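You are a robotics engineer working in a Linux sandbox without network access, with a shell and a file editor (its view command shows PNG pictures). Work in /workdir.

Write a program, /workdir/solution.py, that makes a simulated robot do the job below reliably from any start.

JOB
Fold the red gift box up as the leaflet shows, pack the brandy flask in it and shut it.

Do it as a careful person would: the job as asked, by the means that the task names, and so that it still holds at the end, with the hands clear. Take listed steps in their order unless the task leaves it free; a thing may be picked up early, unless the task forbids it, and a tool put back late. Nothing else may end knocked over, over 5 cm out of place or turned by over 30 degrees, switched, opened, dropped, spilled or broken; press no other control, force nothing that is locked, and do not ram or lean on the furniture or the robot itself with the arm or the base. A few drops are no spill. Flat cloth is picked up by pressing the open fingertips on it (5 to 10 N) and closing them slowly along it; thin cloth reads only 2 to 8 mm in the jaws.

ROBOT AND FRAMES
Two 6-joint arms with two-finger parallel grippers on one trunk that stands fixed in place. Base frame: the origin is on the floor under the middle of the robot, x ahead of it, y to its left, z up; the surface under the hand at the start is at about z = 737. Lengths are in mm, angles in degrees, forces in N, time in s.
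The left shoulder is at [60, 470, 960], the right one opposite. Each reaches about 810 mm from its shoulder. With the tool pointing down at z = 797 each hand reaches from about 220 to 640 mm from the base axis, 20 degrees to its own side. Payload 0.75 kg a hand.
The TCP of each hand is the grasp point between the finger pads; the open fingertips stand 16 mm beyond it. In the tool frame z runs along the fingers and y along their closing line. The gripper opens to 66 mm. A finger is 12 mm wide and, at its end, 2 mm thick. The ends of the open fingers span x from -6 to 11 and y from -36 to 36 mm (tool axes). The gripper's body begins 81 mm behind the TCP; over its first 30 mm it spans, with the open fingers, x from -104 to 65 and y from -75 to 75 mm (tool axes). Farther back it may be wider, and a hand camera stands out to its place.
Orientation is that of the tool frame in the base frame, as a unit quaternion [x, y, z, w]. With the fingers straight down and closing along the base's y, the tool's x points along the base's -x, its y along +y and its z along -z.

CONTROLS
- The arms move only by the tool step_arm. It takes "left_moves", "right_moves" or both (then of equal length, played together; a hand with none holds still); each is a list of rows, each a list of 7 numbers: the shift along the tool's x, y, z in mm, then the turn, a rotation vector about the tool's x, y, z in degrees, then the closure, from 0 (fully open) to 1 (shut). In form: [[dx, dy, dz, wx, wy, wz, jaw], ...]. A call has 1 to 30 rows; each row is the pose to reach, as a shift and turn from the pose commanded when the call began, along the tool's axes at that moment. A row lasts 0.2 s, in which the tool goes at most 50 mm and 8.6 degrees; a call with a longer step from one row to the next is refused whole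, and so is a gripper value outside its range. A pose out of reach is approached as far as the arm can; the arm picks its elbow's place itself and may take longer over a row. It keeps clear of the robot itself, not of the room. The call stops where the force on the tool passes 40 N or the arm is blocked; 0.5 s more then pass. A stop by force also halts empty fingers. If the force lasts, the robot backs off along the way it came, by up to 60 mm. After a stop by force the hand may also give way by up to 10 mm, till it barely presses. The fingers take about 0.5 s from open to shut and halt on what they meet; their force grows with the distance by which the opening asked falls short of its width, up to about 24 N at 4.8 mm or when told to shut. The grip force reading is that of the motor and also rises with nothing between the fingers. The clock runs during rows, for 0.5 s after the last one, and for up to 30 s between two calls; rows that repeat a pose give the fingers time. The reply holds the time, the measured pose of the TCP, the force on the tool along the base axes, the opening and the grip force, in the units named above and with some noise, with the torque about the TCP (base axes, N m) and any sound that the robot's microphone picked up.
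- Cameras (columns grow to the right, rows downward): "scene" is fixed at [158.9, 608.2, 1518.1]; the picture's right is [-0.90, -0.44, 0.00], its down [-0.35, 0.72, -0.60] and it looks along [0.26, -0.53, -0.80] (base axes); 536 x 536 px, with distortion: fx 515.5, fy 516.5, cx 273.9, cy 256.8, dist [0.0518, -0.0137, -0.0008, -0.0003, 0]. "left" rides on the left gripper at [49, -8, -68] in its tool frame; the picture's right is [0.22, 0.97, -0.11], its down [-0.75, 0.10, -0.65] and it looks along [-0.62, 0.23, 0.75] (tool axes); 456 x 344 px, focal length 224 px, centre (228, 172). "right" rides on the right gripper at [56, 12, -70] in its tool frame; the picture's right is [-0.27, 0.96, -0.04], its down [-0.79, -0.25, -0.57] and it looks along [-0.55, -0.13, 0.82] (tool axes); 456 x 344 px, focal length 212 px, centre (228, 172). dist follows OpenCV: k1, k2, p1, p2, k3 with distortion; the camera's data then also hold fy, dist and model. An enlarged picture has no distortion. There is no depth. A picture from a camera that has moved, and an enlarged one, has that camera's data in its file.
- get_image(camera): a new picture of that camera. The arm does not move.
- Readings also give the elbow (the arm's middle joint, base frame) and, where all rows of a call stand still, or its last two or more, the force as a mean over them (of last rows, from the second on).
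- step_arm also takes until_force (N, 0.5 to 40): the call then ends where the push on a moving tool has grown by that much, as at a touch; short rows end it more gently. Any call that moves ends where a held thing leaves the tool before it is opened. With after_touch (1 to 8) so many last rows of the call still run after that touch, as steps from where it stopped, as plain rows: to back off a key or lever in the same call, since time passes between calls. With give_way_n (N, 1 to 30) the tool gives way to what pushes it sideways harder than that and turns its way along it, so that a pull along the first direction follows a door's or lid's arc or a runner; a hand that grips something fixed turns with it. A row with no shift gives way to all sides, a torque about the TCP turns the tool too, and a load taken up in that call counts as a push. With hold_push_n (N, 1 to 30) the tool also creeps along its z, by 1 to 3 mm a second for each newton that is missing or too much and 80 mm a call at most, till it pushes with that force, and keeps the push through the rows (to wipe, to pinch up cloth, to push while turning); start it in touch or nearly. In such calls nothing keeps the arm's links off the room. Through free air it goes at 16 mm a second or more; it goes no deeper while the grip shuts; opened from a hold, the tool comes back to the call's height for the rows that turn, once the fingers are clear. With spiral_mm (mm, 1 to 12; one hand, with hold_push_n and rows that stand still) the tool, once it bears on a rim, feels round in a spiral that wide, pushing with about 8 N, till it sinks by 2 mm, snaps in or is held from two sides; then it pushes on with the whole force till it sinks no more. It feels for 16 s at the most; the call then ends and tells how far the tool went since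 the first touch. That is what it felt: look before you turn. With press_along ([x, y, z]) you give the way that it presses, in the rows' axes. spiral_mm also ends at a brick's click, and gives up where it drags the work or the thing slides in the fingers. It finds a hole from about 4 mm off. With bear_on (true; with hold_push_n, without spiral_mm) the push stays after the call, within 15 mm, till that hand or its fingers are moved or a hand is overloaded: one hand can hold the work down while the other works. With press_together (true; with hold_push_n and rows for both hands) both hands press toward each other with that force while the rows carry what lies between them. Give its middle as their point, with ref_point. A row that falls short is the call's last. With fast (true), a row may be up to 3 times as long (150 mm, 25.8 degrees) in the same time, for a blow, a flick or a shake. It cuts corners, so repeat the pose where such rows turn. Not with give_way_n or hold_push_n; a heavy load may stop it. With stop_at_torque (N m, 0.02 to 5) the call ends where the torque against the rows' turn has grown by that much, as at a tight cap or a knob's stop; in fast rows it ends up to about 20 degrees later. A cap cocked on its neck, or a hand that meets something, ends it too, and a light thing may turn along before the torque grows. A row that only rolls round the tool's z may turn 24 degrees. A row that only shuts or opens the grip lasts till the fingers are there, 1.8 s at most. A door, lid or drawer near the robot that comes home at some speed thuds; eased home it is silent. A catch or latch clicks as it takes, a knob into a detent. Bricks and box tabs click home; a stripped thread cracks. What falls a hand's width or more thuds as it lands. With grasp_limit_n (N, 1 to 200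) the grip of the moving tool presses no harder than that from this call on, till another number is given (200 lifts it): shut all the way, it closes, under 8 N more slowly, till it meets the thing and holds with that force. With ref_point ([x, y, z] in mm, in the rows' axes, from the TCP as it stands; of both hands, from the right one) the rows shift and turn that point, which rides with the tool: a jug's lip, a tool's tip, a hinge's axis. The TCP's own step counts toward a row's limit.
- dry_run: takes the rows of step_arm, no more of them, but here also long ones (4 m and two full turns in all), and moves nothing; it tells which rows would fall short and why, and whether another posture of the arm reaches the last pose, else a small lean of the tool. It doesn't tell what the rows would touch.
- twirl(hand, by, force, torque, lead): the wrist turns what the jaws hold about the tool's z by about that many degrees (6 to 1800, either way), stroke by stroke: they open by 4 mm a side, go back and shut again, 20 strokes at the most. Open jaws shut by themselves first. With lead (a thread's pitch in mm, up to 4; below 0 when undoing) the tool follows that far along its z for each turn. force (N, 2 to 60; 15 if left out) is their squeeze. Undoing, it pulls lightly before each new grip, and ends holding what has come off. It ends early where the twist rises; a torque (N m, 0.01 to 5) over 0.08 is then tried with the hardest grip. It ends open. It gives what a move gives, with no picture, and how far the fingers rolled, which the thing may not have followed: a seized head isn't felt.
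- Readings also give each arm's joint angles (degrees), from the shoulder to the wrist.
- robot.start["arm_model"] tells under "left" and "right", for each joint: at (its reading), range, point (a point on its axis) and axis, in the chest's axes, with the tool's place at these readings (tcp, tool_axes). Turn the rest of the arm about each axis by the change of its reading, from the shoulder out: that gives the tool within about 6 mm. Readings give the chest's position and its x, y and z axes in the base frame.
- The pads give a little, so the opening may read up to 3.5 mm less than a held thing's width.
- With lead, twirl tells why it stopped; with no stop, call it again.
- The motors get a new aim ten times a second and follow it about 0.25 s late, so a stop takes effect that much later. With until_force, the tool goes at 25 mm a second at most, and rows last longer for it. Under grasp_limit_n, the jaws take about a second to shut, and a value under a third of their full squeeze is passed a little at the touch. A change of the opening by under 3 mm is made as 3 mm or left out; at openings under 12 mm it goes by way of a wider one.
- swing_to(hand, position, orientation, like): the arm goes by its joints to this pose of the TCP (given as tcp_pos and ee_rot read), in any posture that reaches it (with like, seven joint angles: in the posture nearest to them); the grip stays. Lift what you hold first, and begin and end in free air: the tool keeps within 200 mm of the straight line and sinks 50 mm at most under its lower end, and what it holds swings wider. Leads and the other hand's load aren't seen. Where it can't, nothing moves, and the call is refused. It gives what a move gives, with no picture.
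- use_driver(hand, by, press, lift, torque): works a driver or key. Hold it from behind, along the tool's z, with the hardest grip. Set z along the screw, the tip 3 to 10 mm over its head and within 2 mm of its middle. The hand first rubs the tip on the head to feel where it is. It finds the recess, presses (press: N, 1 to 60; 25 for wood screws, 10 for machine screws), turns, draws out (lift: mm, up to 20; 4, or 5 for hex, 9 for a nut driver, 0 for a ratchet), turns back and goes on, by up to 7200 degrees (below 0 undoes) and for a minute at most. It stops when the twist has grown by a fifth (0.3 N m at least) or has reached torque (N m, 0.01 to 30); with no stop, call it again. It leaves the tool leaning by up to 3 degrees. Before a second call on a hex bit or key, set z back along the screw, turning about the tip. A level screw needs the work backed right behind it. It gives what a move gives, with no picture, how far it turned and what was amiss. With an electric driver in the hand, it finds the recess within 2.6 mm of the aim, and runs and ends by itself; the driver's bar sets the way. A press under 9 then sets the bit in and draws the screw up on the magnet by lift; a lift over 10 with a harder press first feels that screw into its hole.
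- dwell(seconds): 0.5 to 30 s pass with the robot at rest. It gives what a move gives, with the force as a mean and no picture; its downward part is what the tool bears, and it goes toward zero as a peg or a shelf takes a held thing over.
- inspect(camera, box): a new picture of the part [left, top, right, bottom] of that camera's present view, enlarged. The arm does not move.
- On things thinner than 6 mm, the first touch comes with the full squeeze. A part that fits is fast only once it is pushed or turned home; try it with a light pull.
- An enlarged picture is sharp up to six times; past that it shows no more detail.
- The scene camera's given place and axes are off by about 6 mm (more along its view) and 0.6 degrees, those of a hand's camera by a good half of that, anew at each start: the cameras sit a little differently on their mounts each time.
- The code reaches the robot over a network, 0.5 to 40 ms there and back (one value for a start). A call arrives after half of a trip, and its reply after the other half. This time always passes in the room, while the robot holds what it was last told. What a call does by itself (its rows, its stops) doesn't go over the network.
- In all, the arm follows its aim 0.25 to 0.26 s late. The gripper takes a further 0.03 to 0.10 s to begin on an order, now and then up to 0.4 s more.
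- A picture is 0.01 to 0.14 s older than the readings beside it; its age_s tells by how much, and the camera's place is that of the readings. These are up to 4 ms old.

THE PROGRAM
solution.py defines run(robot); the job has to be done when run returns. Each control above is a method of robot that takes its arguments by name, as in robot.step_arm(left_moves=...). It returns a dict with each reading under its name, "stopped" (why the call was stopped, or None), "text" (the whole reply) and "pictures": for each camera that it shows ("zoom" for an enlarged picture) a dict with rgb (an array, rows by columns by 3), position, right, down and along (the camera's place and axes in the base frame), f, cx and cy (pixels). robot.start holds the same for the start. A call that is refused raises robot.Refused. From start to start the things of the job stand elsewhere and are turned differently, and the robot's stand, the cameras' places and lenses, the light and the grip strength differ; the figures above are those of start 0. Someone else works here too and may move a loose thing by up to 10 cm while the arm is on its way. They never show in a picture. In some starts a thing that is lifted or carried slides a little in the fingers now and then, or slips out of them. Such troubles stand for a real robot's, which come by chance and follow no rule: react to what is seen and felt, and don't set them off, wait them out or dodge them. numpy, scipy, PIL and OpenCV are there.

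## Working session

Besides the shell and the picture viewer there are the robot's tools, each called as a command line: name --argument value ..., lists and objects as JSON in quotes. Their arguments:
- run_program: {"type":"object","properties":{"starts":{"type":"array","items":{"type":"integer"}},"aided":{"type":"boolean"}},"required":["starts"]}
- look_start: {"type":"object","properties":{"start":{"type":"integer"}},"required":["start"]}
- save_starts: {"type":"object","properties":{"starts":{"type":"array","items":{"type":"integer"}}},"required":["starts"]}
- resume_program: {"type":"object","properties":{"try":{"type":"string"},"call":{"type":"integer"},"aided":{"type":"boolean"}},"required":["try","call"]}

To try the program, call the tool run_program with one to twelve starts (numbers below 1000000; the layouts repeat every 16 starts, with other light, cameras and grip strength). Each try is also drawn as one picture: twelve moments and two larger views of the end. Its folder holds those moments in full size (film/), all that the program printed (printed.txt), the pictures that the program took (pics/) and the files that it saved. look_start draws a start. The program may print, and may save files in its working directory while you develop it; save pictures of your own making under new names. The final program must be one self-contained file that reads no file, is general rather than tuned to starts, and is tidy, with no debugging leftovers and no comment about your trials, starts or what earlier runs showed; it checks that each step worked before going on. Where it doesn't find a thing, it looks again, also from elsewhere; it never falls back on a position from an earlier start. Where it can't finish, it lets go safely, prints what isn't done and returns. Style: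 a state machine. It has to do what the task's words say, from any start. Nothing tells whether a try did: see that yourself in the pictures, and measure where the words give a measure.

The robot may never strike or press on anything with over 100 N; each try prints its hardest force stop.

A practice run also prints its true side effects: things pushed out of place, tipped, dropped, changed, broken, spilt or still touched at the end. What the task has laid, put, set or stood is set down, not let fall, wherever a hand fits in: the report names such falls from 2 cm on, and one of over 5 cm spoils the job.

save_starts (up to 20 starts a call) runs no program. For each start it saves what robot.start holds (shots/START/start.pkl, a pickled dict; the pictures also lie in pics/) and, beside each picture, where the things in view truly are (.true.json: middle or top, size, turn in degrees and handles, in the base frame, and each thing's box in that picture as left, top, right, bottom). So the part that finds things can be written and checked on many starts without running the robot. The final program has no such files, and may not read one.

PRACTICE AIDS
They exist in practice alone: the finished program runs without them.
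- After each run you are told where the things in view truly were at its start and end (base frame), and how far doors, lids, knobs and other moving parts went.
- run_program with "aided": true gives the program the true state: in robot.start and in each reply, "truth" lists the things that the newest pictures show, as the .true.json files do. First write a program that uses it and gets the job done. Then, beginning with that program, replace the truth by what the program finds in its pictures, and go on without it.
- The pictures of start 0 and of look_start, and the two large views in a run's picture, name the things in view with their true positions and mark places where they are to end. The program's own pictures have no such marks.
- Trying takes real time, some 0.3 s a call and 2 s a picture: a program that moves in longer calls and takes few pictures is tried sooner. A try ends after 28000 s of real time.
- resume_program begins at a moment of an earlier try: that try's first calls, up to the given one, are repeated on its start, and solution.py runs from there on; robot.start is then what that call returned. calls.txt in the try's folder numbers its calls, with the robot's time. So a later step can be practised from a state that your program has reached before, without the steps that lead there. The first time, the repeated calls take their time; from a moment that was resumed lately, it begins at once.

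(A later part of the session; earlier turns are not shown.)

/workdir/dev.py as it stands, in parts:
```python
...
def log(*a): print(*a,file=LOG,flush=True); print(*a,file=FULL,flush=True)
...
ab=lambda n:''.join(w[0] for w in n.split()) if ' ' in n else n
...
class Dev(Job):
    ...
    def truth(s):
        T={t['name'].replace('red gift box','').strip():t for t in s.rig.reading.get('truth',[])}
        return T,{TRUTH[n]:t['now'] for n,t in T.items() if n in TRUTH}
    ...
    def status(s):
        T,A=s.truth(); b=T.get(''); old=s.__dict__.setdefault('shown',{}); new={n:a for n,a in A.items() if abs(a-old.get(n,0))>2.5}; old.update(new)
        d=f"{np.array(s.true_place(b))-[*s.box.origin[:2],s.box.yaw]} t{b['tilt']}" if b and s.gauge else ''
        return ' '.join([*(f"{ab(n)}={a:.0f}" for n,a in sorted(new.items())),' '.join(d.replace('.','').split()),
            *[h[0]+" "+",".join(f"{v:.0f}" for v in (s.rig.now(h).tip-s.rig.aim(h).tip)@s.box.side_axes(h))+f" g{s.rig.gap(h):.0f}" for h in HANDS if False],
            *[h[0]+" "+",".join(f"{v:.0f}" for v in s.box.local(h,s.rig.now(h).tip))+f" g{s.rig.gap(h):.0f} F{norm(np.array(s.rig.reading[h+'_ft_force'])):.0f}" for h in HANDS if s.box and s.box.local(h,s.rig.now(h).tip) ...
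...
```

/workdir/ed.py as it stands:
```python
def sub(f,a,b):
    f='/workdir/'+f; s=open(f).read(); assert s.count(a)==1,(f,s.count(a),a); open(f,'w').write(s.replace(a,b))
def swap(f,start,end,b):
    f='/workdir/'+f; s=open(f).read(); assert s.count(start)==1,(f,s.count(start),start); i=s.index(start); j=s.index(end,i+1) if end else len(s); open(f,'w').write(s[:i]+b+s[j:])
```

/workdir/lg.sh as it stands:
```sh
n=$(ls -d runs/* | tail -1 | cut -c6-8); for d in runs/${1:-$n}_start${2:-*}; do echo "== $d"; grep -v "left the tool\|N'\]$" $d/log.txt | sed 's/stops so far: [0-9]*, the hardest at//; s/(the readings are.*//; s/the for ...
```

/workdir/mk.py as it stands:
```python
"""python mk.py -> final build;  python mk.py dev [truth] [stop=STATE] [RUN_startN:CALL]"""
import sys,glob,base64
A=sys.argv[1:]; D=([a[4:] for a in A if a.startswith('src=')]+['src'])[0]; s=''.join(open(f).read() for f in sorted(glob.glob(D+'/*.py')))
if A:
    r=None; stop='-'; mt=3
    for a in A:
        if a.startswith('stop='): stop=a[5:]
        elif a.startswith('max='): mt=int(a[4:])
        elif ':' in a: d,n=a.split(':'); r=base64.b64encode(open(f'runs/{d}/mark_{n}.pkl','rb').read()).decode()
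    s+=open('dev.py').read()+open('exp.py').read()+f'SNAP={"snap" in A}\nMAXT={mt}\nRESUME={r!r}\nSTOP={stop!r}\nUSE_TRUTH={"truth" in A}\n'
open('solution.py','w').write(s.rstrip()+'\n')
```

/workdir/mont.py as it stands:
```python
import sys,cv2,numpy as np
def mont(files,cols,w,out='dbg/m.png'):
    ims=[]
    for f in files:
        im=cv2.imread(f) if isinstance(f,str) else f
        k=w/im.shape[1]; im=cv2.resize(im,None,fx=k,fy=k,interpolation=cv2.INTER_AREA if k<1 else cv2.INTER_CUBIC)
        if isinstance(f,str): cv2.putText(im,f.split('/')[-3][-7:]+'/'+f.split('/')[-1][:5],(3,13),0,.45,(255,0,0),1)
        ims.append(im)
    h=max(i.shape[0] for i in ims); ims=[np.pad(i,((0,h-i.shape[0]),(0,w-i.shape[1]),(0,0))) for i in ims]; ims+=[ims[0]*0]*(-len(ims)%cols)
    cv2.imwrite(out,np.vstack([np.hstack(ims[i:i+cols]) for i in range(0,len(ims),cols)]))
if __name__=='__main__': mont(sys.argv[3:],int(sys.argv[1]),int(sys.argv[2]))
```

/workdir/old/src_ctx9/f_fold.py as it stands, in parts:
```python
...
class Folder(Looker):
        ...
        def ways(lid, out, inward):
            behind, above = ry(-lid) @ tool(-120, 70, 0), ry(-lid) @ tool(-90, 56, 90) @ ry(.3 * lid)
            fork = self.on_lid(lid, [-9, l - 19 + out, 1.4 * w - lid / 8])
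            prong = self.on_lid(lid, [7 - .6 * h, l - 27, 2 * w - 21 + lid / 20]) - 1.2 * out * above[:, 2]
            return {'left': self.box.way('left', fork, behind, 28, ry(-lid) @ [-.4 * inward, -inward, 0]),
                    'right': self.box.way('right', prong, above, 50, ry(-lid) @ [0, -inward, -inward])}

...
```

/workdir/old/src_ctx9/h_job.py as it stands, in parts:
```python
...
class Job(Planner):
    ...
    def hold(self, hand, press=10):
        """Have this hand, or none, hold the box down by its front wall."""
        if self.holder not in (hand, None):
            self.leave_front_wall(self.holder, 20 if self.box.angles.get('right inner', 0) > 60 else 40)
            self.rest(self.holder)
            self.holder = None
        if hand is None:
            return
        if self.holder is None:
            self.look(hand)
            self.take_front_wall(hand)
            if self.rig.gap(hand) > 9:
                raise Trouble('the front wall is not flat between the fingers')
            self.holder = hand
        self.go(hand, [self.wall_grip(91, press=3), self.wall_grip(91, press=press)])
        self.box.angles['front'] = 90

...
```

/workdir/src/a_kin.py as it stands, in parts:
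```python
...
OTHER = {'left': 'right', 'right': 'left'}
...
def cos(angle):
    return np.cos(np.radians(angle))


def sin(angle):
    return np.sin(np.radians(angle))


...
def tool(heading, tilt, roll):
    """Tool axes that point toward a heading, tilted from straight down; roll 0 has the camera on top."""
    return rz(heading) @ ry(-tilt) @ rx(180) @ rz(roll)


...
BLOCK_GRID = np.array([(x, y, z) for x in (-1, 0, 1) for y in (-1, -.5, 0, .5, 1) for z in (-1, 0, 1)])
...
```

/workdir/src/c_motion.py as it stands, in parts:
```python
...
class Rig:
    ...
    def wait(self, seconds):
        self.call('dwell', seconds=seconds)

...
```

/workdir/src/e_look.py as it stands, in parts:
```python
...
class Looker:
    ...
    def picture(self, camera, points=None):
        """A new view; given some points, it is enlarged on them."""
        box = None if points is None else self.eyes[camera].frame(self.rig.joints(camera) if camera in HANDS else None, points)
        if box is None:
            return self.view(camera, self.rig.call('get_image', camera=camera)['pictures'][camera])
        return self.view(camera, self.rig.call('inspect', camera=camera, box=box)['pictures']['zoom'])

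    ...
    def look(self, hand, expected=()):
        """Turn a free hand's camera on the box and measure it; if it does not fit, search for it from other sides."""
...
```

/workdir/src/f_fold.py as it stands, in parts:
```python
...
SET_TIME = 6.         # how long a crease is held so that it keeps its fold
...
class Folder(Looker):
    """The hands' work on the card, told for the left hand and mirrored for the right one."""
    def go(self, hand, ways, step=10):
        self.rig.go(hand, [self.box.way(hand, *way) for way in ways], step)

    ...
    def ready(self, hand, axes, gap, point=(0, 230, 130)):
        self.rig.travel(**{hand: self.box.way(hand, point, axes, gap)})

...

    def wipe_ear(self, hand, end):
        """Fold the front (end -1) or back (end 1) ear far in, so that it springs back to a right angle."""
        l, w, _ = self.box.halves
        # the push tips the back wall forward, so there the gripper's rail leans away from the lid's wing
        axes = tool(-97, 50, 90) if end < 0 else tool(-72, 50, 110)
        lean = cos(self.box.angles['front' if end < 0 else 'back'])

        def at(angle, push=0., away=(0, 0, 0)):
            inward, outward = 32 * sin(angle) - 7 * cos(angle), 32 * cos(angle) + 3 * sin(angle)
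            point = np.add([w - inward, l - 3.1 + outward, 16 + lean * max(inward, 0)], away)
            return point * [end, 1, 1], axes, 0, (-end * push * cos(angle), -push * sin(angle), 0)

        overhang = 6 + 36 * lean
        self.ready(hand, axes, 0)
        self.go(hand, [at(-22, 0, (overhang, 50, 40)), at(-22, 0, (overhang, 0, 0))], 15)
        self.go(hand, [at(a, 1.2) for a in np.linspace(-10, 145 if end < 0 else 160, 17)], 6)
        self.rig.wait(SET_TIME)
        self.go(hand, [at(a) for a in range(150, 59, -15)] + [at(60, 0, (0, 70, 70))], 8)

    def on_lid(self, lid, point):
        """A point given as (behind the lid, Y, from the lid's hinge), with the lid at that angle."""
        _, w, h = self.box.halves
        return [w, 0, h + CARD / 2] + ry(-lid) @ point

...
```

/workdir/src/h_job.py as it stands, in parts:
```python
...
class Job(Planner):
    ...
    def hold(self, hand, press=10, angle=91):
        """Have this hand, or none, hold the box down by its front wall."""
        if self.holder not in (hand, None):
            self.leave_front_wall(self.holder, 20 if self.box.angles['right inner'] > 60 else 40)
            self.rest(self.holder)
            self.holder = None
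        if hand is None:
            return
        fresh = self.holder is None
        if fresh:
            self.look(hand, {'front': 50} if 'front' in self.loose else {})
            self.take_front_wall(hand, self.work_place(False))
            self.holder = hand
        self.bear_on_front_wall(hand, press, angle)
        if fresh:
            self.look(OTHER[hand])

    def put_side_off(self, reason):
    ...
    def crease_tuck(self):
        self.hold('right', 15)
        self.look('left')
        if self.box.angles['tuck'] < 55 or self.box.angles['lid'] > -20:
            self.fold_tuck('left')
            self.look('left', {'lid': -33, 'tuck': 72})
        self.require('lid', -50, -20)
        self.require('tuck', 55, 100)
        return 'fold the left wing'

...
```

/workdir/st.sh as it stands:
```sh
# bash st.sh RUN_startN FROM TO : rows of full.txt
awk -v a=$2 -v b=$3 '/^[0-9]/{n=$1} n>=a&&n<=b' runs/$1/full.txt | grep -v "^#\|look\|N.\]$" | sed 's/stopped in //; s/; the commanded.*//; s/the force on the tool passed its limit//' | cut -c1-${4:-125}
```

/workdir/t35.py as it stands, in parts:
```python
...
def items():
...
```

```bash
cd /workdir && bash lg.sh | grep -v "^   look" | sed 's/   look.*//' | cut -c1-260
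```

```text
== runs/103_start240
#0 things; box [342. 189. 737.] -1 [192. 107.  52.] flask (array([ 430., -132.]), 170) leaf [665. 150.] 0 edge 240
#79 table;   SLACK 84
#100 table; #100 blank;   ASTRAY 101 right [0.0, -0.1, -0.1, -1.0, 0.4, 0.5]
#138 walls; #182 ears; #218 ears; #257 walls;   TEXT 285 ['heard: click']
#302 walls; #362 tuck; #380 wing; #393 wing; #426 flask; #459 flask; #459 in; 
#518 lid; #556 None; 
== runs/103_start241
#0 things;   ASTRAY 59 right [0.2, 0.2, 0.3, 1.6, 0.2, -1.7]
box [383. -28. 739.] -14 [189.  98.  45.] flask (array([ 415., -240.]), -160) leaf [650. 100.] 5 edge 250
#87 table; #105 table; #105 blank;   ASTRAY 106 right [-0.3, -0.1, 0.4, 0.7, 0.1, -1.3]
#150 walls; #191 ears; #226 ears; #266 walls;   ASTRAY 275 right [0.0, 0.1, 0.3, 1.1, -0.3, -1.5]
  TEXT 291 ['heard: click']
#307 walls; 
  TEXT 347 ['heard: click']
#363 tuck; #380 wing; #393 wing; #425 flask; #445 flask; 
#473 flask; #473 in; 
#533 lid; 
#575 None; 
== runs/103_start242
#0 things; box [349. 243. 743.] 19 [176. 109.  54.] flask (array([ 528., -232.]), -20) leaf [665. 200.] -7 edge 220
#73 table; #88 table; #88 blank; 
#103 blank; #140 walls; 
#182 ears; 
#227 ears; 
#266 walls;   TEXT 299 ['heard: click']
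#313 walls;   ASTRAY 318 right [0.3, -0.0, -0.4, -1.0, -0.2, 0.8]
  TEXT 338 ['stopped in row 29 (left hand):  at 40 N 
  TROUBLE 338 ['fold_side', 'kink_side', 'go', 'go'] stopped in row 29 (left hand):  at 40 N 
#358 walls; 
  TEXT 378 ['stopped in row 26 (left hand): the arm was blocked; the commanded pose is now the measured one']
  TROUBLE 378 ['fold_side', 'kink_side', 'go', 'go'] stopped in row 26 (left hand): the arm was blocked; the commanded pose is now the measured one
  ASTRAY 394 right [-0.1, -0.4, 0.0, 0.8, -0.1, -0.7]
#399 walls; 
  TEXT 419 ['stopped in row 29 (left hand):  at 40 N 
  TROUBLE 419 ['fold_side', 'kink_side', 'go', 'go'] stopped in row 29 (left hand):  at 40 N 
#439 walls; 
  TEXT 459 ['stopped in row 30 (left hand):  at 40 N 
  TROUBLE 459 ['fold_side', 'kink_side', 'go', 'go'] stopped in row 30 (left hand):  at 40 N 
#479 walls; 
== runs/103_start243
#0 things;   ASTRAY 64 right [-0.2, 0.2, -0.1, -0.9, 0.0, 0.6]
  ASTRAY 81 right [-1.0, 0.2, -0.8, 0.3, 0.4, -1.2]
box [278. 201. 741.] 15 [176. 107.  54.] flask (array([450.,   2.]), 10) leaf [620. 235.] 6 edge 215
#82 table; #99 table; #99 blank;   ASTRAY 100 left [0.1, -0.3, -0.5, -0.3, 0.8, 0.6]
#115 blank;   ASTRAY 119 right [-0.1, 0.2, 0.4, 2.0, 0.3, -2.1]
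#157 walls; #198 ears;   ASTRAY 212 left [0.2, -0.0, -0.2, 0.8, 0.3, -0.3]
#245 ears; 
#284 walls;   TEXT 313 ['heard: click']
#332 walls; 
  ASTRAY 364 left [0.4, -0.1, -0.0, 0.7, 0.1, -0.5]
  TEXT 370 ['stopped in row 5 (left hand):  at 40 N 
  TROUBLE 370 ['fold_side', 'roll_side', 'go', 'go'] stopped in row 5 (left hand):  at 40 N 
  TEXT 374 ['stopped in row 5 (left hand):  at 40 N 
  ASTRAY 380 right [-0.1, 0.3, -0.3, -0.7, 0.5, 0.1]
#398 walls; 
  TROUBLE 416 ['fold_side', 'hold', 'look'] the box was not recognised
  ASTRAY 428 right [-0.3, -0.1, 0.3, 0.9, 0.4, -0.9]
#440 walls; 
  ASTRAY 457 right [-0.5, -0.0, -0.1, -0.9, -0.0, 0.6]
  TROUBLE 463 ['fold_side', 'hold', 'look'] the box was not recognised
#483 walls; 
  ASTRAY 490 right [-0.1, 0.0, -0.2, -1.9, -0.0, 1.4]
  ASTRAY 497 right [-0.1, -0.1, -0.2, -0.9, -0.1, 0.6]
  TROUBLE 503 ['fold_side', 'hold', 'look'] the box was not recognised
#523 walls; 
== runs/103_start244
#0 things;   ASTRAY 70 right [-0.0, -0.0, -0.0, 0.8, 0.2, -0.9]
box [289.  99. 742.] -8 [195. 111.  48.] flask (array([ 390., -245.]), 100) leaf [600. 130.] -7 edge 190
#85 table; #102 table; #102 blank; #140 walls; #211 ears; #246 ears; #286 walls;   TEXT 311 ['heard: click']
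  ASTRAY 317 right [-0.3, 0.0, 0.1, 0.6, -0.0, -1.2]
#328 walls;   ASTRAY 333 right [-0.2, -0.0, -0.3, -0.9, 0.3, 0.5]
  TEXT 369 ['heard: click']
#388 tuck; #406 wing; #419 wing;   ASTRAY 436 right [0.0, 0.1, -0.4, -0.7, 0.1, 0.3]
#452 flask; #483 flask; #483 in; 
#542 lid;   ASTRAY 543 left [-0.1, -0.4, -0.1, 0.8, -0.0, -0.2]
  ASTRAY 579 right [-0.4, 0.5, -0.1, -0.1, 0.3, -1.1]
#583 None; 
== runs/103_start245
#0 things; box [342. 131. 747.] 36 [180. 101.  45.] flask (array([610., -40.]), -60) leaf [590. 355.] 15 edge 230
#76 table;   ASTRAY 77 left [-0.6, -0.0, 0.5, 0.7, -0.3, -1.0]
#95 table; #113 table; #113 blank; 
#128 blank; #171 walls; #212 ears; 
#247 ears; 
#287 walls; 
  TEXT 312 ['heard: click']
#325 walls; 
  ASTRAY 342 left [0.2, -0.1, -0.3, 0.7, 0.1, 0.2]
  ASTRAY 347 left [0.1, -0.0, 0.2, 0.8, -0.2, -0.7]
  TEXT 367 ['heard: click']
  ASTRAY 377 left [-0.1, 0.0, -0.5, 0.9, 0.2, -0.2]
#385 tuck; #402 wing; #415 wing; 
#447 flask;   ASTRAY 452 right [-0.1, 0.0, 0.6, 0.9, -0.2, -1.1]
#483 flask; #483 in; 
#541 lid; 
#578 None; 
== runs/103_start246
#0 things;   ASTRAY 19 left [0.2, 0.2, 0.4, -0.7, 0.2, 1.3]
  ASTRAY 80 right [-0.1, 0.1, -0.4, -1.1, -0.2, 0.9]
box [430. 173. 733.] 21 [188.  99.  46.] flask (array([502., -68.]), 80) leaf [665. 335.] 6 edge 295
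#87 table; #104 table; #104 blank; 
#120 blank; #160 walls; #202 ears;   ASTRAY 215 left [-0.0, 0.4, -0.2, 0.7, -0.2, -0.1]
  ASTRAY 225 left [0.3, -0.1, 0.2, -0.2, 0.1, 1.1]
#239 ears;   ASTRAY 266 right [-0.2, 0.0, 0.1, 0.4, 0.2, -1.0]
#280 walls; 
  TEXT 304 ['heard: click']
#321 walls;   ASTRAY 326 right [0.1, -0.1, -0.1, -0.7, -0.2, 0.5]
#385 tuck; 
#402 wing; 
#415 wing; 
#448 flask; #482 flask; #482 in; 
#542 lid; #584 None; 
== runs/103_start247
#0 things; box [260.   3. 743.] -40 [185.  94.  48.] flask (array([ 245., -252.]), -50) leaf [570. 155.] -13 edge 185
#92 table; #107 table; #107 blank; 
#151 walls;   ASTRAY 152 left [-0.2, -0.3, 0.7, -0.8, -0.2, 0.3]
#193 ears; #228 ears;   ASTRAY 267 right [-0.0, 0.2, 0.1, 0.7, 0.1, -1.2]
#271 walls;   TEXT 298 ['heard: click']
#311 walls;   TEXT 354 ['heard: click']
#375 tuck; #392 wing; #405 wing; #438 flask;   ASTRAY 455 left [0.3, -0.4, -0.2, 0.9, 0.4, -0.5]
#472 flask; #472 in; 
#530 lid; 
#579 None; 
== runs/103_start248
#0 things; box [264. 127. 738.] 9 [187. 105.  51.] flask (array([ 368., -130.]), -100) leaf [580. 290.] 10 edge 185
#90 table; #109 table; #109 blank; #148 walls; #188 ears; 
#224 ears; #263 walls;   TEXT 291 ['heard: click']
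#310 walls;   TEXT 350 ['heard: click']
#369 tuck;   ASTRAY 371 left [0.2, -0.0, -0.3, 0.7, -0.1, -0.3]
#388 wing; #401 wing; #433 flask; #468 flask; #468 in; 
#529 lid;   ASTRAY 530 left [-0.3, -0.2, -0.2, 0.8, 0.1, -0.3]
#574 None; 
== runs/103_start249
#0 things; box [354. 176. 738.] -44 [178. 110.  51.] flask (array([ 285., -142.]), -30) leaf [595. 150.] -7 edge 175
#80 table; #98 table; #98 blank; 
#115 blank; #153 walls; #195 ears; #230 ears;   ASTRAY 248 right [0.1, 0.2, -0.2, -0.8, -0.0, 0.3]
#271 walls; 
  ASTRAY 284 right [0.1, -0.1, -0.3, -0.9, -0.1, 1.0]
  TEXT 300 ['heard: click']
#319 walls; 
  TEXT 360 ['heard: click']
  ASTRAY 368 left [0.2, -0.1, -0.4, 0.9, 0.4, -0.1]
#376 tuck;   ASTRAY 378 left [-0.1, -0.2, -0.2, 0.8, -0.2, -0.6]
#395 wing; #408 wing; #440 flask; #471 flask; #471 in;   ASTRAY 477 left [-0.1, -0.6, 0.2, 0.8, 0.1, 0.0]
#531 lid; 
#573 None; 
== runs/103_start252
#0 things;   ASTRAY 13 left [0.2, 0.2, -0.3, 0.9, 0.1, -0.3]
box [405. 155. 737.] 24 [180. 105.  53.] flask (array([ 465., -228.]), -20) leaf [700. 200.] 2 edge 275
#81 table; #100 table; #100 blank; 
#115 blank; #154 walls;   ASTRAY 155 left [0.0, 0.1, 0.3, -0.8, -0.0, 0.9]
  ASTRAY 159 right [-0.2, 0.1, -0.1, -0.8, 0.2, 0.2]
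#200 ears; #236 ears;   ASTRAY 241 left [-0.2, -0.2, 0.1, 0.7, -0.0, -0.3]
#276 walls; 
  TEXT 307 ['heard: click']
#324 walls; 
  TEXT 368 ['heard: click']
#385 tuck;   ASTRAY 387 left [-0.0, 0.2, -0.6, 0.9, 0.2, -0.3]
#404 wing; #417 wing; #449 flask; #480 flask; #480 in; 
#541 lid; #583 None; 
== runs/103_start258
#0 things;   ASTRAY 57 right [0.1, -0.1, -0.3, -0.7, 0.1, 1.0]
  ASTRAY 66 right [-0.2, 0.3, -0.2, -1.1, 0.1, 0.6]
box [348. 241. 744.] 18 [178. 110.  54.] flask (array([ 525., -238.]), -30) leaf [660. 160.] -7 edge 210
#80 table; #98 table; #98 blank; 
#113 blank;   ASTRAY 114 right [-0.3, -0.1, -0.3, -0.8, 0.4, 0.2]
#153 walls; 
#208 ears; 
#243 ears; 
#285 walls; 
  TEXT 319 ['heard: click']
#332 walls; 
  TEXT 357 ['stopped in row 30 (left hand):  at 40 N 
  TROUBLE 357 ['fold_side', 'kink_side', 'go', 'go'] stopped in row 30 (left hand):  at 40 N 
#371 walls; 
  TEXT 391 ['stopped in row 27 (left hand): the arm was blocked; the commanded pose is now the measured one']
  TROUBLE 391 ['fold_side', 'kink_side', 'go', 'go'] stopped in row 27 (left hand): the arm was blocked; the commanded pose is now the measured one
#405 walls; 
  TEXT 425 ['stopped in row 27 (left hand): the arm was blocked; the commanded pose is now the measured one']
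  TROUBLE 425 ['fold_side', 'kink_side', 'go', 'go'] stopped in row 27 (left hand): the arm was blocked; the commanded pose is now the measured one
#439 walls; 
  TEXT 459 ['stopped in row 29 (left hand):  at 40 N 
  TROUBLE 459 ['fold_side', 'kink_side', 'go', 'go'] stopped in row 29 (left hand):  at 40 N 
  ASTRAY 469 right [-0.1, 0.5, -0.4, -0.7, 0.4, 0.0]
#474 walls; 
```

```bash
cd /workdir; for s in 242 243 258 252 240; do echo == $s; grep "wipe_ear+1[456]\|[ ][lr]w=" runs/103_start$s/full.txt | awk '$1<385' | grep -v "wipe_ear+16" | cut -c1-130; done; bash st.sh 103_start240 82 86; grep "^8[2-6] " runs/103_start240/strain.txt
```

```text
== 242
200 wipe_ear+14 [-2 -1 -1] t0 l -85,114,17 g0 F9 r -59,27,30 g2 F4
201 wipe_ear+15 lfe=154 [-2 -1 -1] t0 l -35,58,19 g0 F9 r -59,27,30 g2 F4
210 wipe_ear+14 lbe=2 [-0 5 -1] t0 l 93,115,17 g0 F9 r -56,22,30 g2 F14
211 wipe_ear+15 back=93 lbe=94 lw=43 lid=16 [12 -8 -9] t0 l 57,75,23 g0 F18 r -49,25,30 g3 F15
213 wipe_ear+17 back=80 lbe=54 lw=23 lid=7 [ 5 -0 -3] t0 l 31,173,95 g0 F9 r -53,23,30 g2 F14
220 wipe_ear+14 [-2 1 0] t0 l 83,113,17 g0 F9 r -58,26,30 g2 F16
221 wipe_ear+15 back=73 lbe=150 [-2 1 0] t0 l 37,58,20 g0 F10 r -57,26,30 g2 F15
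249 wipe_ear+14 [-2 -1 -0] t0 l -58,31,27 g2 F5 r -83,113,17 g0 F7
250 wipe_ear+15 rfe=137 [-2 -1 -0] t0 l -58,31,27 g2 F6 r -26,63,21 g0 F11
259 wipe_ear+14 rbe=2 [-1 -3 -1] t0 l -57,28,27 g2 F15 r 91,115,18 g0 F8
260 wipe_ear+15 rbe=151 [-1 -3 -1] t0 l -57,28,27 g2 F15 r 38,57,23 g0 F10
338 kink_side+12 lbe=100 lfe=104 li=-17 lo=91 lt=0 lw=66 [ 29 -31 -12] t0 l 32,52,79 g40 F5 r -30,49,24 g3 F6
340 lift_off+7 lbe=89 lfe=91 li=-7 lw=39 [ 25 -22 -5] t1 l 7,119,204 g40 F7 r -31,48,25 g2 F2
377 kink_side+10 lbe=97 lfe=97 li=-15 lo=91 lt=8 lw=76 [ 8 -7 -7] t4 l -5,102,47 g64 F18 r -50,32,28 g3 F18
378 kink_side+12 lbe=108 lfe=108 li=-10 lw=82 [ 33 -17 -10] t18 l 46,64,95 g59 F9 r -27,43,38 g2 F3
380 lift_off+7 lfe=91 lw=46 [28 -9 -6] t19 r -29,39,39 g2 F2
== 243
218 wipe_ear+14 [2 0 0] t1 l -82,113,16 g0 F6 r -54,35,20 g2 F6
219 wipe_ear+15 lfe=149 [ 2 -2 0] t0 l -31,59,19 g0 F9 r -55,36,19 g2 F3
228 wipe_ear+14 lbe=1 [3 5 0] t0 l 91,112,18 g0 F8 r -53,29,18 g2 F15
229 wipe_ear+15 back=93 lbe=95 lw=35 lid=17 [12 -6 -8] t0 l 53,74,22 g0 F19 r -49,32,17 g3 F17
231 wipe_ear+17 back=79 lbe=55 lw=17 [ 6 0 -3] t0 l 28,173,94 g0 F9 r -52,31,17 g2 F15
238 wipe_ear+14 [3 4 0] t0 l 84,113,18 g0 F8 r -53,30,17 g2 F13
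239 wipe_ear+15 back=72 lbe=149 [3 4 0] t0 l 37,57,21 g0 F9 r -53,30,16 g2 F13
267 wipe_ear+14 [2 1 0] t0 l -58,31,26 g3 F4 r -84,114,16 g0 F7
268 wipe_ear+15 rfe=158 [3 4 3] t0 l -58,31,26 g3 F3 r -33,59,21 g0 F8
277 wipe_ear+14 rbe=-1 [ 2 -1 0] t0 l -57,29,23 g3 F12 r 89,113,18 g0 F8
278 wipe_ear+15 rbe=149 [ 2 -1 0] t0 l -57,29,23 g3 F11 r 37,57,23 g0 F10
356 kink_side+12 back=84 lbe=109 lfe=137 li=-24 lo=92 lw=67 [ 27 -33 -13] t0 l 26,47,78 g41 F17 r -34,51,22 g4 F23
357 kink_side+12 back=88 lbe=88 lfe=88 li=-9 lo=57 lt=-0 lw=33 [ 9 -13 -1] t0 l -15,85,47 g40 F8 r -46,42,21 g2 F11
368 raise_side+10 back=86 lbe=97 lfe=98 li=-19 lo=91 lw=63 [ 8 -6 -4] t3 l -8,95,52 g44 F19 r -49,33,23 g2 F18
369 roll_side+3 lbe=108 lfe=117 lt=12 lw=80 [ 12 -14 -7] t0 l 5,94,53 g40 F20 r -47,36,20 g3 F15
370 roll_side+4 lbe=94 lfe=95 li=-12 lt=21 lw=100 [ 18 -17 -6] t0 l 10,92,57 g42 F3 r -40,40,20 g2 F3
371 withdraw+5 lbe=89 lfe=89 lw=95 [ 19 -17 -6] t0 l 11,92,58 g39 F7 r -39,41,20 g2 F3
377 lift_off+7 lw=56 [10 57 4] t50 l -12,168,188 g66 F6 r -47,55,200 g18 F7
== 258
226 wipe_ear+14 [-2 -0 -1] t0 l -85,114,16 g0 F8 r -56,31,33 g2 F7
227 wipe_ear+15 lfe=146 [-2 -0 -1] t0 l -31,61,19 g0 F11 r -57,31,33 g2 F7
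236 wipe_ear+14 lbe=2 [-1 2 -1] t0 l 92,114,16 g0 F9 r -56,29,33 g2 F16
237 wipe_ear+15 back=73 lbe=138 lw=24 [ 1 -2 -3] t0 l 39,58,24 g0 F10 r -55,30,33 g2 F17
268 wipe_ear+14 [-2 -0 -1] t0 l -58,32,26 g2 F3 r -83,114,16 g0 F7
269 wipe_ear+15 rfe=148 [-2 -0 -1] t0 l -58,32,26 g2 F5 r -31,62,19 g0 F10
278 wipe_ear+14 rbe=3 [-1 -3 -0] t0 l -57,30,25 g2 F18 r 92,116,18 g0 F6
279 wipe_ear+15 rbe=147 [-1 -3 -0] t0 l -57,30,25 g2 F18 r 39,56,24 g0 F10
357 kink_side+12 lbe=89 lfe=92 li=-7 lo=89 lt=-23 lw=38 [ 31 -33 -10] t0 l 29,52,72 g40 F4 r -26,60,23 g3 F4
359 lift_off+7 lbe=85 li=1 lw=25 ri=98 [ 25 -24 -5] t1 l 6,120,198 g40 F7 r -29,56,24 g2 F1
== 252
219 wipe_ear+14 [-2 1 -0] t0 l -82,115,15 g0 F8 r -54,37,23 g2 F5
220 wipe_ear+15 lfe=147 [-2 -0 -0] t0 l -30,62,20 g0 F6 r -54,38,22 g2 F4
229 wipe_ear+14 lbe=2 [ 1 5 -1] t0 l 89,116,18 g0 F9 r -52,32,22 g2 F13
230 wipe_ear+15 lbe=150 [ 1 5 -1] t0 l 36,58,23 g0 F9 r -52,32,22 g2 F12
259 wipe_ear+14 [-2 1 -1] t0 l -56,37,24 g2 F5 r -82,117,16 g0 F8
260 wipe_ear+15 rfe=150 [-2 1 -1] t0 l -56,37,24 g2 F5 r -32,60,19 g0 F10
269 wipe_ear+14 rbe=2 [ 1 -5 -0] t0 l -53,32,24 g2 F15 r 88,117,18 g0 F9
270 wipe_ear+15 back=73 rbe=147 [ 1 -5 -0] t0 l -53,32,24 g2 F15 r 36,59,22 g0 F11
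== 240
201 wipe_ear+14 [-1 -1 0] t1 l -82,121,16 g0 F8 r -56,44,18 g2 F5
202 wipe_ear+15 lfe=155 [-1 -1 -1] t0 l -33,66,19 g0 F8 r -56,44,18 g2 F4
211 wipe_ear+14 [-0 4 0] t0 l 89,121,16 g0 F9 r -55,40,17 g2 F17
212 wipe_ear+15 lbe=152 [-0 4 0] t0 l 37,64,23 g0 F10 r -55,40,17 g2 F18
240 wipe_ear+14 [-0 1 0] t0 l -56,40,25 g2 F2 r -83,122,16 g0 F8
241 wipe_ear+15 rfe=150 [-0 1 0] t0 l -56,40,25 g2 F4 r -32,67,20 g0 F8
250 wipe_ear+14 rbe=1 [ 2 -3 0] t0 l -54,36,25 g2 F15 r 89,122,16 g0 F8
251 wipe_ear+15 back=73 rbe=151 [ 2 -3 0] t0 l -54,36,25 g2 F16 r 37,66,22 g0 F9
83 pick_flask+6 [0 0 0] t0 r 88,315,138 g66 F12
84 pick_flask+7 [0 0 0] t0 r 105,320,45 g66 F3
  SLACK 84
85 pick_flask+7 [0 0 0] t0 r 104,326,35 g66 F3
86 pick_flask+8 [0 0 0] t0 r 104,325,35 g66 F4
83 3.5 7.1 11.7 8.7
84 2.7 7.1 2.8 10.3
85 4.6 1.8 3.3 1.1
86 5.4 1.8 4.5 12.7
```

```bash
cd /workdir && cat > exp.py <<'E'
_go=Folder.go
def _split(s,hand,ways,step=10):
    f=sys._getframe(1)
    if f.f_code.co_name=='wipe_ear' and len(ways)==17 and f.f_locals['end']>0:
        for a,b in ((0,4),(4,6),(6,8),(8,10),(10,12),(12,17)):
            _go(s,hand,ways[a:b],step); s.picture('scene',s.box.origin+[30,90,70]+BLOCK_GRID*[90,90,60]); log('W',b,{ab(k):round(v) for k,v in s.truth()[1].items() if k in('back','lid','left wing','left back ear')},s.status())
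        raise SystemError
    _go(s,hand,ways,step)
Folder.go=_split
E
python mk.py dev 103_start242:182
```

```text
(no output)
```

resume_program --try "103_start242" --call 182 --aided true

```text
start 242: the program ran to its end; ended at 458 s after 41 calls; force stops 0; side effects: gift box front is still touched; gift box left back ear is still touched; gift box left dust is still touched; picture: runs/104_start242/film.png
truly, at the start (base frame, mm): red gift box middle [344.0, 239.0, 746.0], turned -71.0 degrees; brandy flask middle [519.0, -239.0, 757.0], turned -21.0 degrees; red gift box inside top [348.0, 240.0, 748.0], turned -71.0 degrees; red gift box front wall middle [266.0, 213.0, 746.0], turned to 0.0 degrees (shut 90.0, open 0.0); red gift box back wall middle [423.0, 265.0, 746.0], turned to -0.0 degrees (shut 90.0, open 0.0); red gift box right outer wall middle [381.0, 129.0, 746.0], turned to -0.0 degrees (shut 90.0, open 0.0); red gift box left outer wall middle [307.0, 349.0, 746.0], turned to -0.0 degrees (shut 90.0, open 0.0); red gift box right front ear middle [302.0, 110.0, 746.0], turned to -0.0 degrees (shut 90.0, open 0.0); red gift box left front ear middle [233.0, 317.0, 746.0], turned to -0.0 degrees (shut 90.0, open 0.0); red gift box right back ear middle [456.0, 161.0, 746.0], turned to 0.0 degrees (shut 90.0, open 0.0); red gift box left back ear middle [386.0, 368.0, 746.0], turned to 0.0 degrees (shut 90.0, open 0.0); red gift box right wall top middle [391.0, 100.0, 746.0], turned to -0.0 degrees (shut 90.0, open 0.0); red gift box left wall top middle [298.0, 378.0, 746.0], turned to -0.0 degrees (shut 90.0, open 0.0); red gift box lid middle [499.0, 291.0, 746.0], turned to -0.0 degrees (shut 90.0, open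 0.0); red gift box right inner wall middle [400.0, 72.0, 746.0], turned to -0.0 degrees (shut 90.0, open 0.0); red gift box left inner wall middle [288.0, 406.0, 746.0], turned to -0.0 degrees (shut 90.0, open 0.0)
truly, at the end (base frame, mm): red gift box middle [358.0, -6.0, 747.0], turned -96.0 degrees; brandy flask middle [555.0, -281.0, 757.0], turned -22.0 degrees; red gift box inside top [362.0, -7.0, 748.0], turned -96.0 degrees; red gift box left back ear middle [399.0, 67.0, 772.0], turned to 111.4 degrees (shut 90.0, open 0.0); red gift box front wall middle [300.0, -1.0, 773.0], turned to 85.1 degrees (shut 90.0, open 0.0); red gift box left outer wall middle [369.0, 109.0, 747.0], turned to -0.6 degrees (shut 90.0, open 0.0); red gift box left front ear middle [333.0, 82.0, 774.0], turned to 89.2 degrees (shut 90.0, open 0.0); red gift box left wall top middle [372.0, 139.0, 747.0], turned to 6.1 degrees (shut 90.0, open 0.0); red gift box right front ear middle [290.0, -109.0, 772.0], turned to 1.2 degrees (shut 90.0, open 0.0); red gift box left lid wing middle [395.0, 75.0, 853.0], turned to 67.4 degrees (shut 90.0, open 0.0); red gift box left inner wall middle [375.0, 168.0, 753.0], turned to 6.8 degrees (shut 90.0, open 0.0); red gift box back wall middle [413.0, -12.0, 774.0], turned to 89.9 degrees (shut 90.0, open 0.0); red gift box right outer wall middle [346.0, -122.0, 747.0], turned to 2.3 degrees (shut 90.0, open 0.0); red gift box lid middle [405.0, -11.0, 854.0], turned to 9.1 degrees (shut 90.0, open 0.0); red gift box right wall top middle [343.0, -152.0, 749.0], turned to 2.3 degrees (shut 90.0, open 0.0); red gift box right back ear middle [403.0, -120.0, 772.0], turned to -1.2 degrees (shut 90.0, open 0.0)
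truly, parts that move: red gift box front wall turns from 90 (shut) to 0 (open) degrees: 0 at the start, 0 to 88.2 on the way, 85.1 at the end; red gift box back wall turns from 90 (shut) to 0 (open) degrees: -0 at the start, -0 to 137.1 on the way, 89.9 at the end; red gift box right outer wall turns from 90 (shut) to 0 (open) degrees: -0 at the start, -5.3 to 16 on the way, 2.3 at the end; red gift box left outer wall turns from 90 (shut) to 0 (open) degrees: -0 at the start, -6.1 to 9.7 on the way, -0.6 at the end; red gift box right front ear turns from 90 (shut) to 0 (open) degrees: -0 at the start, -0 to 2.5 on the way, 1.2 at the end; red gift box left front ear turns from 90 (shut) to 0 (open) degrees: -0 at the start, -0 to 151.9 on the way, 89.2 at the end; red gift box right back ear turns from 90 (shut) to 0 (open) degrees: 0 at the start, -3.7 to 2.5 on the way, -1.2 at the end; red gift box left back ear turns from 90 (shut) to 0 (open) degrees: 0 at the start, -3.7 to 111.4 on the way, 111.4 at the end
```

```bash
cd /workdir && d=$(ls -d runs/* | tail -1); grep "^W" $d/log.txt | cut -c1-200; python mont.py 3 520 $(ls $d/pics/*zoom.png | tail -6)
```

```text
W 4 {'lbe': 22, 'lw': 0, 'back': 96, 'lid': 8} [-3 7 1] t1 l 54,119,18 g0 F13 r -58,23,26 g3 F16
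W 6 {'lbe': 27, 'lw': 0, 'back': 96, 'lid': 8} [-4 7 2] t3 l 47,118,22 g0 F13 r -59,23,26 g3 F17
W 8 {'lbe': 37, 'lw': 2, 'back': 95, 'lid': 8} [-4 7 2] t3 l 42,114,25 g0 F14 r -58,23,26 g3 F16
W 10 {'lbe': 42, 'lw': 4, 'back': 95, 'lid': 10} [-3 5 1] t4 l 43,111,26 g0 F14 r -58,23,25 g3 F15
W 12 {'lbe': 52, 'lw': 7, 'back': 96, 'lid': 10} [ 0 1 -2] t4 l 47,102,28 g0 F18 r -57,25,24 g3 F16
W 17 {'lbe': 111, 'lw': 67, 'back': 90, 'lid': 9} [ 5 -7 -6] t0 l 49,70,20 g0 F11 r -53,27,22 g3 F12
```

View /workdir/dbg/m.png

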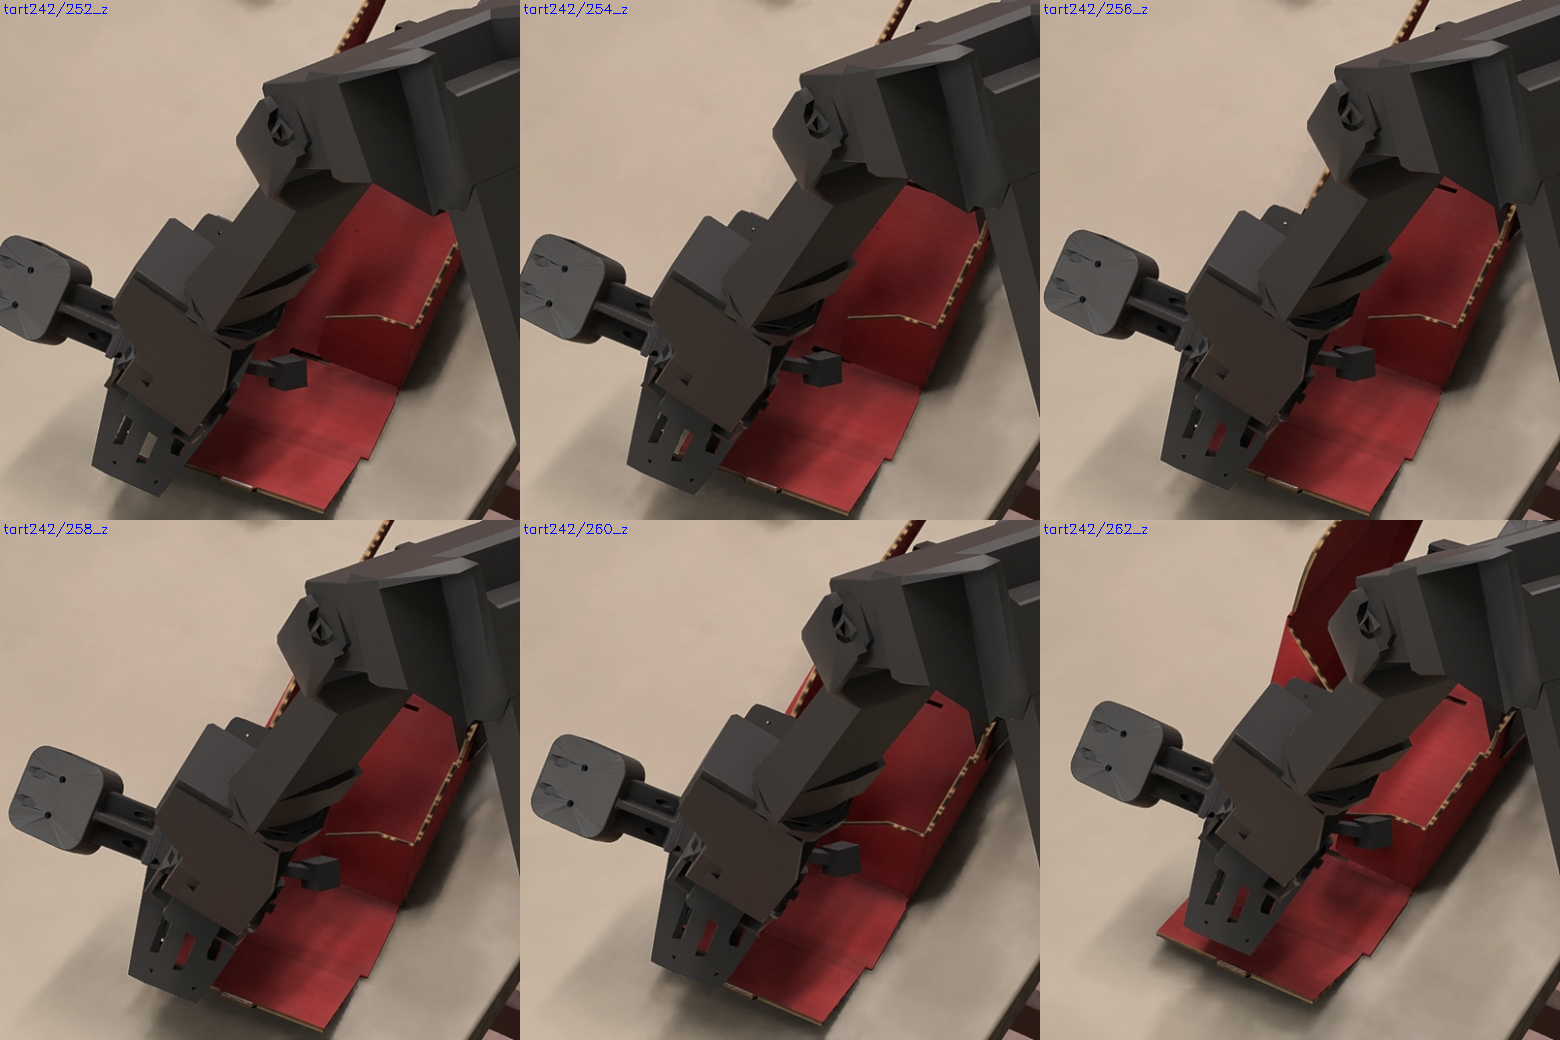

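```bash
cd /workdir
cat > e.py <<'E'
from ed import *
swap('src/f_fold.py',"    def wipe_ear(","    def on_lid(",'''    def wipe_ear(self, hand, end):
        """Fold the front (end -1) or back (end 1) ear far in, so that it springs back to a right angle."""
        l, w, _ = self.box.halves
        lean = cos(self.box.angles['front' if end < 0 else 'back'])

        def at(angle, push=0., away=(0, 0, 0)):
            lever, axes = 32, tool(-97, 50, 90)
            if end > 0:
                # a long lever tips the free back wall least; the gripper's rail leans away from the wing above
                lever = np.interp(angle, (75, 125), (w - 13, lever))
                axes = tool(np.interp(angle, (0, 50), (-92, -72)), 50, 104)
            inward, outward = lever * sin(angle) - 7 * cos(angle), lever * cos(angle) + 3 * sin(angle)
            point = np.add([w - inward, l - 3.1 + outward, 16 + lean * np.clip(inward, 0, 32)], away)
            return point * [end, 1, 1], axes, 0, (-end * push * cos(angle), -push * sin(angle), 0)

        overhang = 6 + 36 * lean
        self.ready(hand, at(0)[1], 0)
        self.go(hand, [at(-22, 0, (overhang, 50, 40)), at(-22, 0, (overhang, 0, 0))], 15)
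        self.go(hand, [at(a, 1.2) for a in np.linspace(-10, 145 if end < 0 else 160, 17)], 6)
        self.rig.wait(SET_TIME)
        self.go(hand, [at(a) for a in range(150, 59, -15)] + [at(60, 0, (0, 70, 70))], 8)

''')
sub('src/h_job.py','''        fresh = self.holder is None
        if fresh:
''','''        if self.holder is None:
''')
sub('src/h_job.py','''        if fresh:
            self.look(OTHER[hand])
''','''        self.look(OTHER[hand])
''')
sub('src/h_job.py','''        self.hold('right', 15)
        self.look('left')
''','''        self.hold('right', 15)
''')
E
cat ed.py; python e.py; sed -n '/def wipe_ear/,/def on_tuck/p' src/f_fold.py | tail -12; python mk.py dev 103_start242:182; cat src/e_look.py
```

```text
def sub(f,a,b):
    f='/workdir/'+f; s=open(f).read(); assert s.count(a)==1,(f,s.count(a),a); open(f,'w').write(s.replace(a,b))
def swap(f,start,end,b):
    f='/workdir/'+f; s=open(f).read(); assert s.count(start)==1,(f,s.count(start),start); i=s.index(start); j=s.index(end,i+1) if end else len(s); open(f,'w').write(s[:i]+b+s[j:])
        self.ready(hand, at(0)[1], 0)
        self.go(hand, [at(-22, 0, (overhang, 50, 40)), at(-22, 0, (overhang, 0, 0))], 15)
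        self.go(hand, [at(a, 1.2) for a in np.linspace(-10, 145 if end < 0 else 160, 17)], 6)
        self.rig.wait(SET_TIME)
        self.go(hand, [at(a) for a in range(150, 59, -15)] + [at(60, 0, (0, 70, 70))], 8)

    def on_lid(self, lid, point):
        """A point given as (behind the lid, Y, from the lid's hinge), with the lid at that angle."""
        _, w, h = self.box.halves
        return [w, 0, h + CARD / 2] + ry(-lid) @ point

    def on_tuck(self, lid, tuck, point):
# ---------------------------------------------------------------- looking

WHOLE_TABLE = np.array([425, 25, TABLE_Z]) + BLOCK_GRID * [275, 425, 0]
RESTING = {'left': np.array([25., -15, 105, 0, 90, 0]), 'right': np.array([15., -15, 105, 0, 90, 0])}
# heading, tilt, roll and distance of the camera's line of sight
TABLE_STATIONS = ((0, 15, 0, 400), (-90, 15, 0, 400))
BLANK_STATIONS = ((-90, 5, -40, 330), (-100, 30, 0, 240), (-80, 50, 0, 340), (-110, 50, 50, 320), (-60, 35, 60, 300),
                  (-90, 5, 90, 220), (-90, 30, 90, 380), (-90, 55, 100, 350), (-100, 50, 180, 320), (-70, 25, 160, 260))
BOX_STATIONS = (((-78, 42, 0, 380), (-60, 42, 0, 400), (-60, 55, 30, 480), (-78, 25, 0, 400)),
                ((-60, 42, 0, 420), (-78, 42, 0, 420), (-60, 55, 30, 480), (-78, 25, 0, 400)),
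                ((-95, 50, 0, 400), (-60, 55, 30, 480), (-78, 25, 0, 400)))


class Looker:
    """Keeps what is believed about the things on the table up to date."""

    def __init__(self, robot):
        self.rig = Rig(robot)
        self.eyes = {camera: Eye(camera, robot.start, self.rig.arms.get(camera)) for camera in (*HANDS, 'scene')}
        self.first_views = [self.view(camera, robot.start['pictures'][camera]) for camera in self.eyes]
        self.box = self.flask = self.leaflet = self.table = None
        self.loose = [crease for crease in CREASES if crease.endswith(('outer', 'inner'))]

    def view(self, camera, picture):
        """A picture just taken, without the parts that the arms hide."""
        view = self.eyes[camera].view(picture, self.rig.joints(camera) if camera in HANDS else None)
        for hand in HANDS:
            view.hide(self.rig.bulk(hand)[-10 if hand == camera else 0:])
        return view

    def picture(self, camera, points=None):
        """A new view; given some points, it is enlarged on them."""
        box = None if points is None else self.eyes[camera].frame(self.rig.joints(camera) if camera in HANDS else None, points)
        if box is None:
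            return self.view(camera, self.rig.call('get_image', camera=camera)['pictures'][camera])
        return self.view(camera, self.rig.call('inspect', camera=camera, box=box)['pictures']['zoom'])

    def viewpoint(self, hand, target, heading, tilt, roll, distance):
        """A pose from which the hand's camera sees the target past the fingers, kept over the near part of the table."""
        side = SIDE[hand]
        spot = target * [1, side, 1] - distance * tool(heading, tilt, 0)[:, 2]
        spot = np.clip(spot, [260, -20, TABLE_Z + 200], [380, 420, TABLE_Z + 400]) * [1, side, 1]
        eye = self.eyes[hand]
        axes = tool(side * heading, tilt, side * roll)
        axes = Rotation.align_vectors([target - spot], [axes @ eye.sight])[0].as_matrix() @ axes
        return Way(spot + axes @ (TCP_TO_TIP - eye.mount[0]), axes, OPEN)

    def rest(self, *hands):
        self.rig.travel(**{hand: Way(*self.rig.arms[hand].pose(RESTING[hand]), OPEN) for hand in hands})

    def tour(self, hand):
        """Pictures of the blank and the table from many postures of one arm."""
        middle = self.box.origin + rz(self.box.yaw) @ [40, 0, 0]
        own_side = np.array([380., 230. * SIDE[hand], TABLE_Z])
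        views = []
        for target, stations in ((own_side, TABLE_STATIONS), (middle, BLANK_STATIONS)):
            for station in stations:
                way = self.viewpoint(hand, target, *station)
                if self.rig.arms[hand].ease(way) > 0:
                    self.rig.travel(**{hand: way})
                    self.rig.wait(.5)
                    views.append(self.picture(hand))
                    if len(views) % 4 == 1:
                        views.append(self.picture('scene', middle + BLOCK_GRID * [230, 230, 0]))
        self.rest(hand)
        return views

    def survey(self):
        """Find everything on the table, and the robot's own errors with it."""
        for hand in HANDS:
            self.rig.swing(hand, RESTING[hand])
        views = [self.picture('scene', WHOLE_TABLE)]
        self.box = find_blank(views + self.first_views) or find_blank(self.look_round())
        if self.box is None:
            raise Trouble('the flat box was not found')
        views += self.tour('left') + self.tour('right')
        self.box, misses = calibrate(views, self.eyes, self.box)
        for camera, eye in self.eyes.items():
            if sum(view.eye is eye and np.sum(np.abs(miss) < 1) > 40 for view, miss in misses.items()) < (5 if eye.arm else 1):
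                raise Trouble(f'the pictures of the {camera} camera do not agree')
        z = self.box.origin[2]
        self.flask, self.leaflet = find_flask(views, z), find_leaflet(views, z)
        self.table = find_table(views, self.box, self.leaflet)

    def look_round(self):
        """Pictures of the whole table from both hands."""
        views = []
        for hand in HANDS:
            for x, y in ((300, 250), (550, 250), (550, 0), (300, 0)):
                self.face(hand, np.array([x, y * SIDE[hand], TABLE_Z]), (-60, 30, 0, 400), (-90, 30, 0, 400))
                views.append(self.picture(hand))
            self.rest(hand)
        return views

    def face(self, hand, target, *stations):
        """Turn the hand's camera on the target from the first station that is within easy reach."""
        ways = [self.viewpoint(hand, target, *station) for station in stations]
        self.rig.travel(**{hand: max(ways, key=lambda way: min(self.rig.arms[hand].ease(way), 5))})
        self.rig.wait(.5)

    def measure(self, views, expected):
        """The box as the views show it, or None if it does not fit them."""
        for unsure, strictness in ((expected, 6), (self.loose, 1.2)):
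            box = measure_box(views, self.box.folded(expected), self.loose, unsure)
            seen, missed = agreement(views, box)
            if seen > 40 + strictness * missed:
                return box
        return None

    def glance(self, expected=(), cameras=(*HANDS, 'scene')):
        """Measure the box with the arms where they are; the creases named should now stand at about those angles."""
        points = self.box.folded(expected).rim().points
        box = self.measure([self.picture(camera, points) for camera in cameras], dict(expected))
        self.box = box or self.box.folded(expected)
        return box is not None

    def look(self, hand, expected=()):
        """Turn a free hand's camera on the box and measure it; if it does not fit, search for it from other sides."""
        for stations in BOX_STATIONS:
            self.face(hand, self.box.origin + self.box.side_axes(hand) @ [20, 20, self.box.angles['back'] / 2], *stations)
            if self.glance(expected, (hand, 'scene')):
                return
            self.box = search_box([self.picture(hand), self.picture('scene', WHOLE_TABLE)], self.box)
            expected = {crease: self.box.angles[crease] for crease in (*self.loose, *dict(expected))}
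        raise Trouble('the box was not recognised')

    def glance_at_flask(self, hand):
        """Measure the flask's place finely from where the hand is; it is None if it is not about there."""
        self.rig.wait(.5)
        self.flask = find_flask([self.picture(hand)], self.box.origin[2], self.flask)

    def look_at_flask(self, hand):
        """Find the flask again from above, however it may have been turned."""
        self.face(hand, self.flask.origin, (-90, 5, 0, 300), (-60, 15, 0, 300), (-90, 30, 0, 340))
        views, z = [self.picture(hand)], self.box.origin[2]
        rough = find_flask(views, z)
        self.flask = rough and find_flask(views, z, rough)
```

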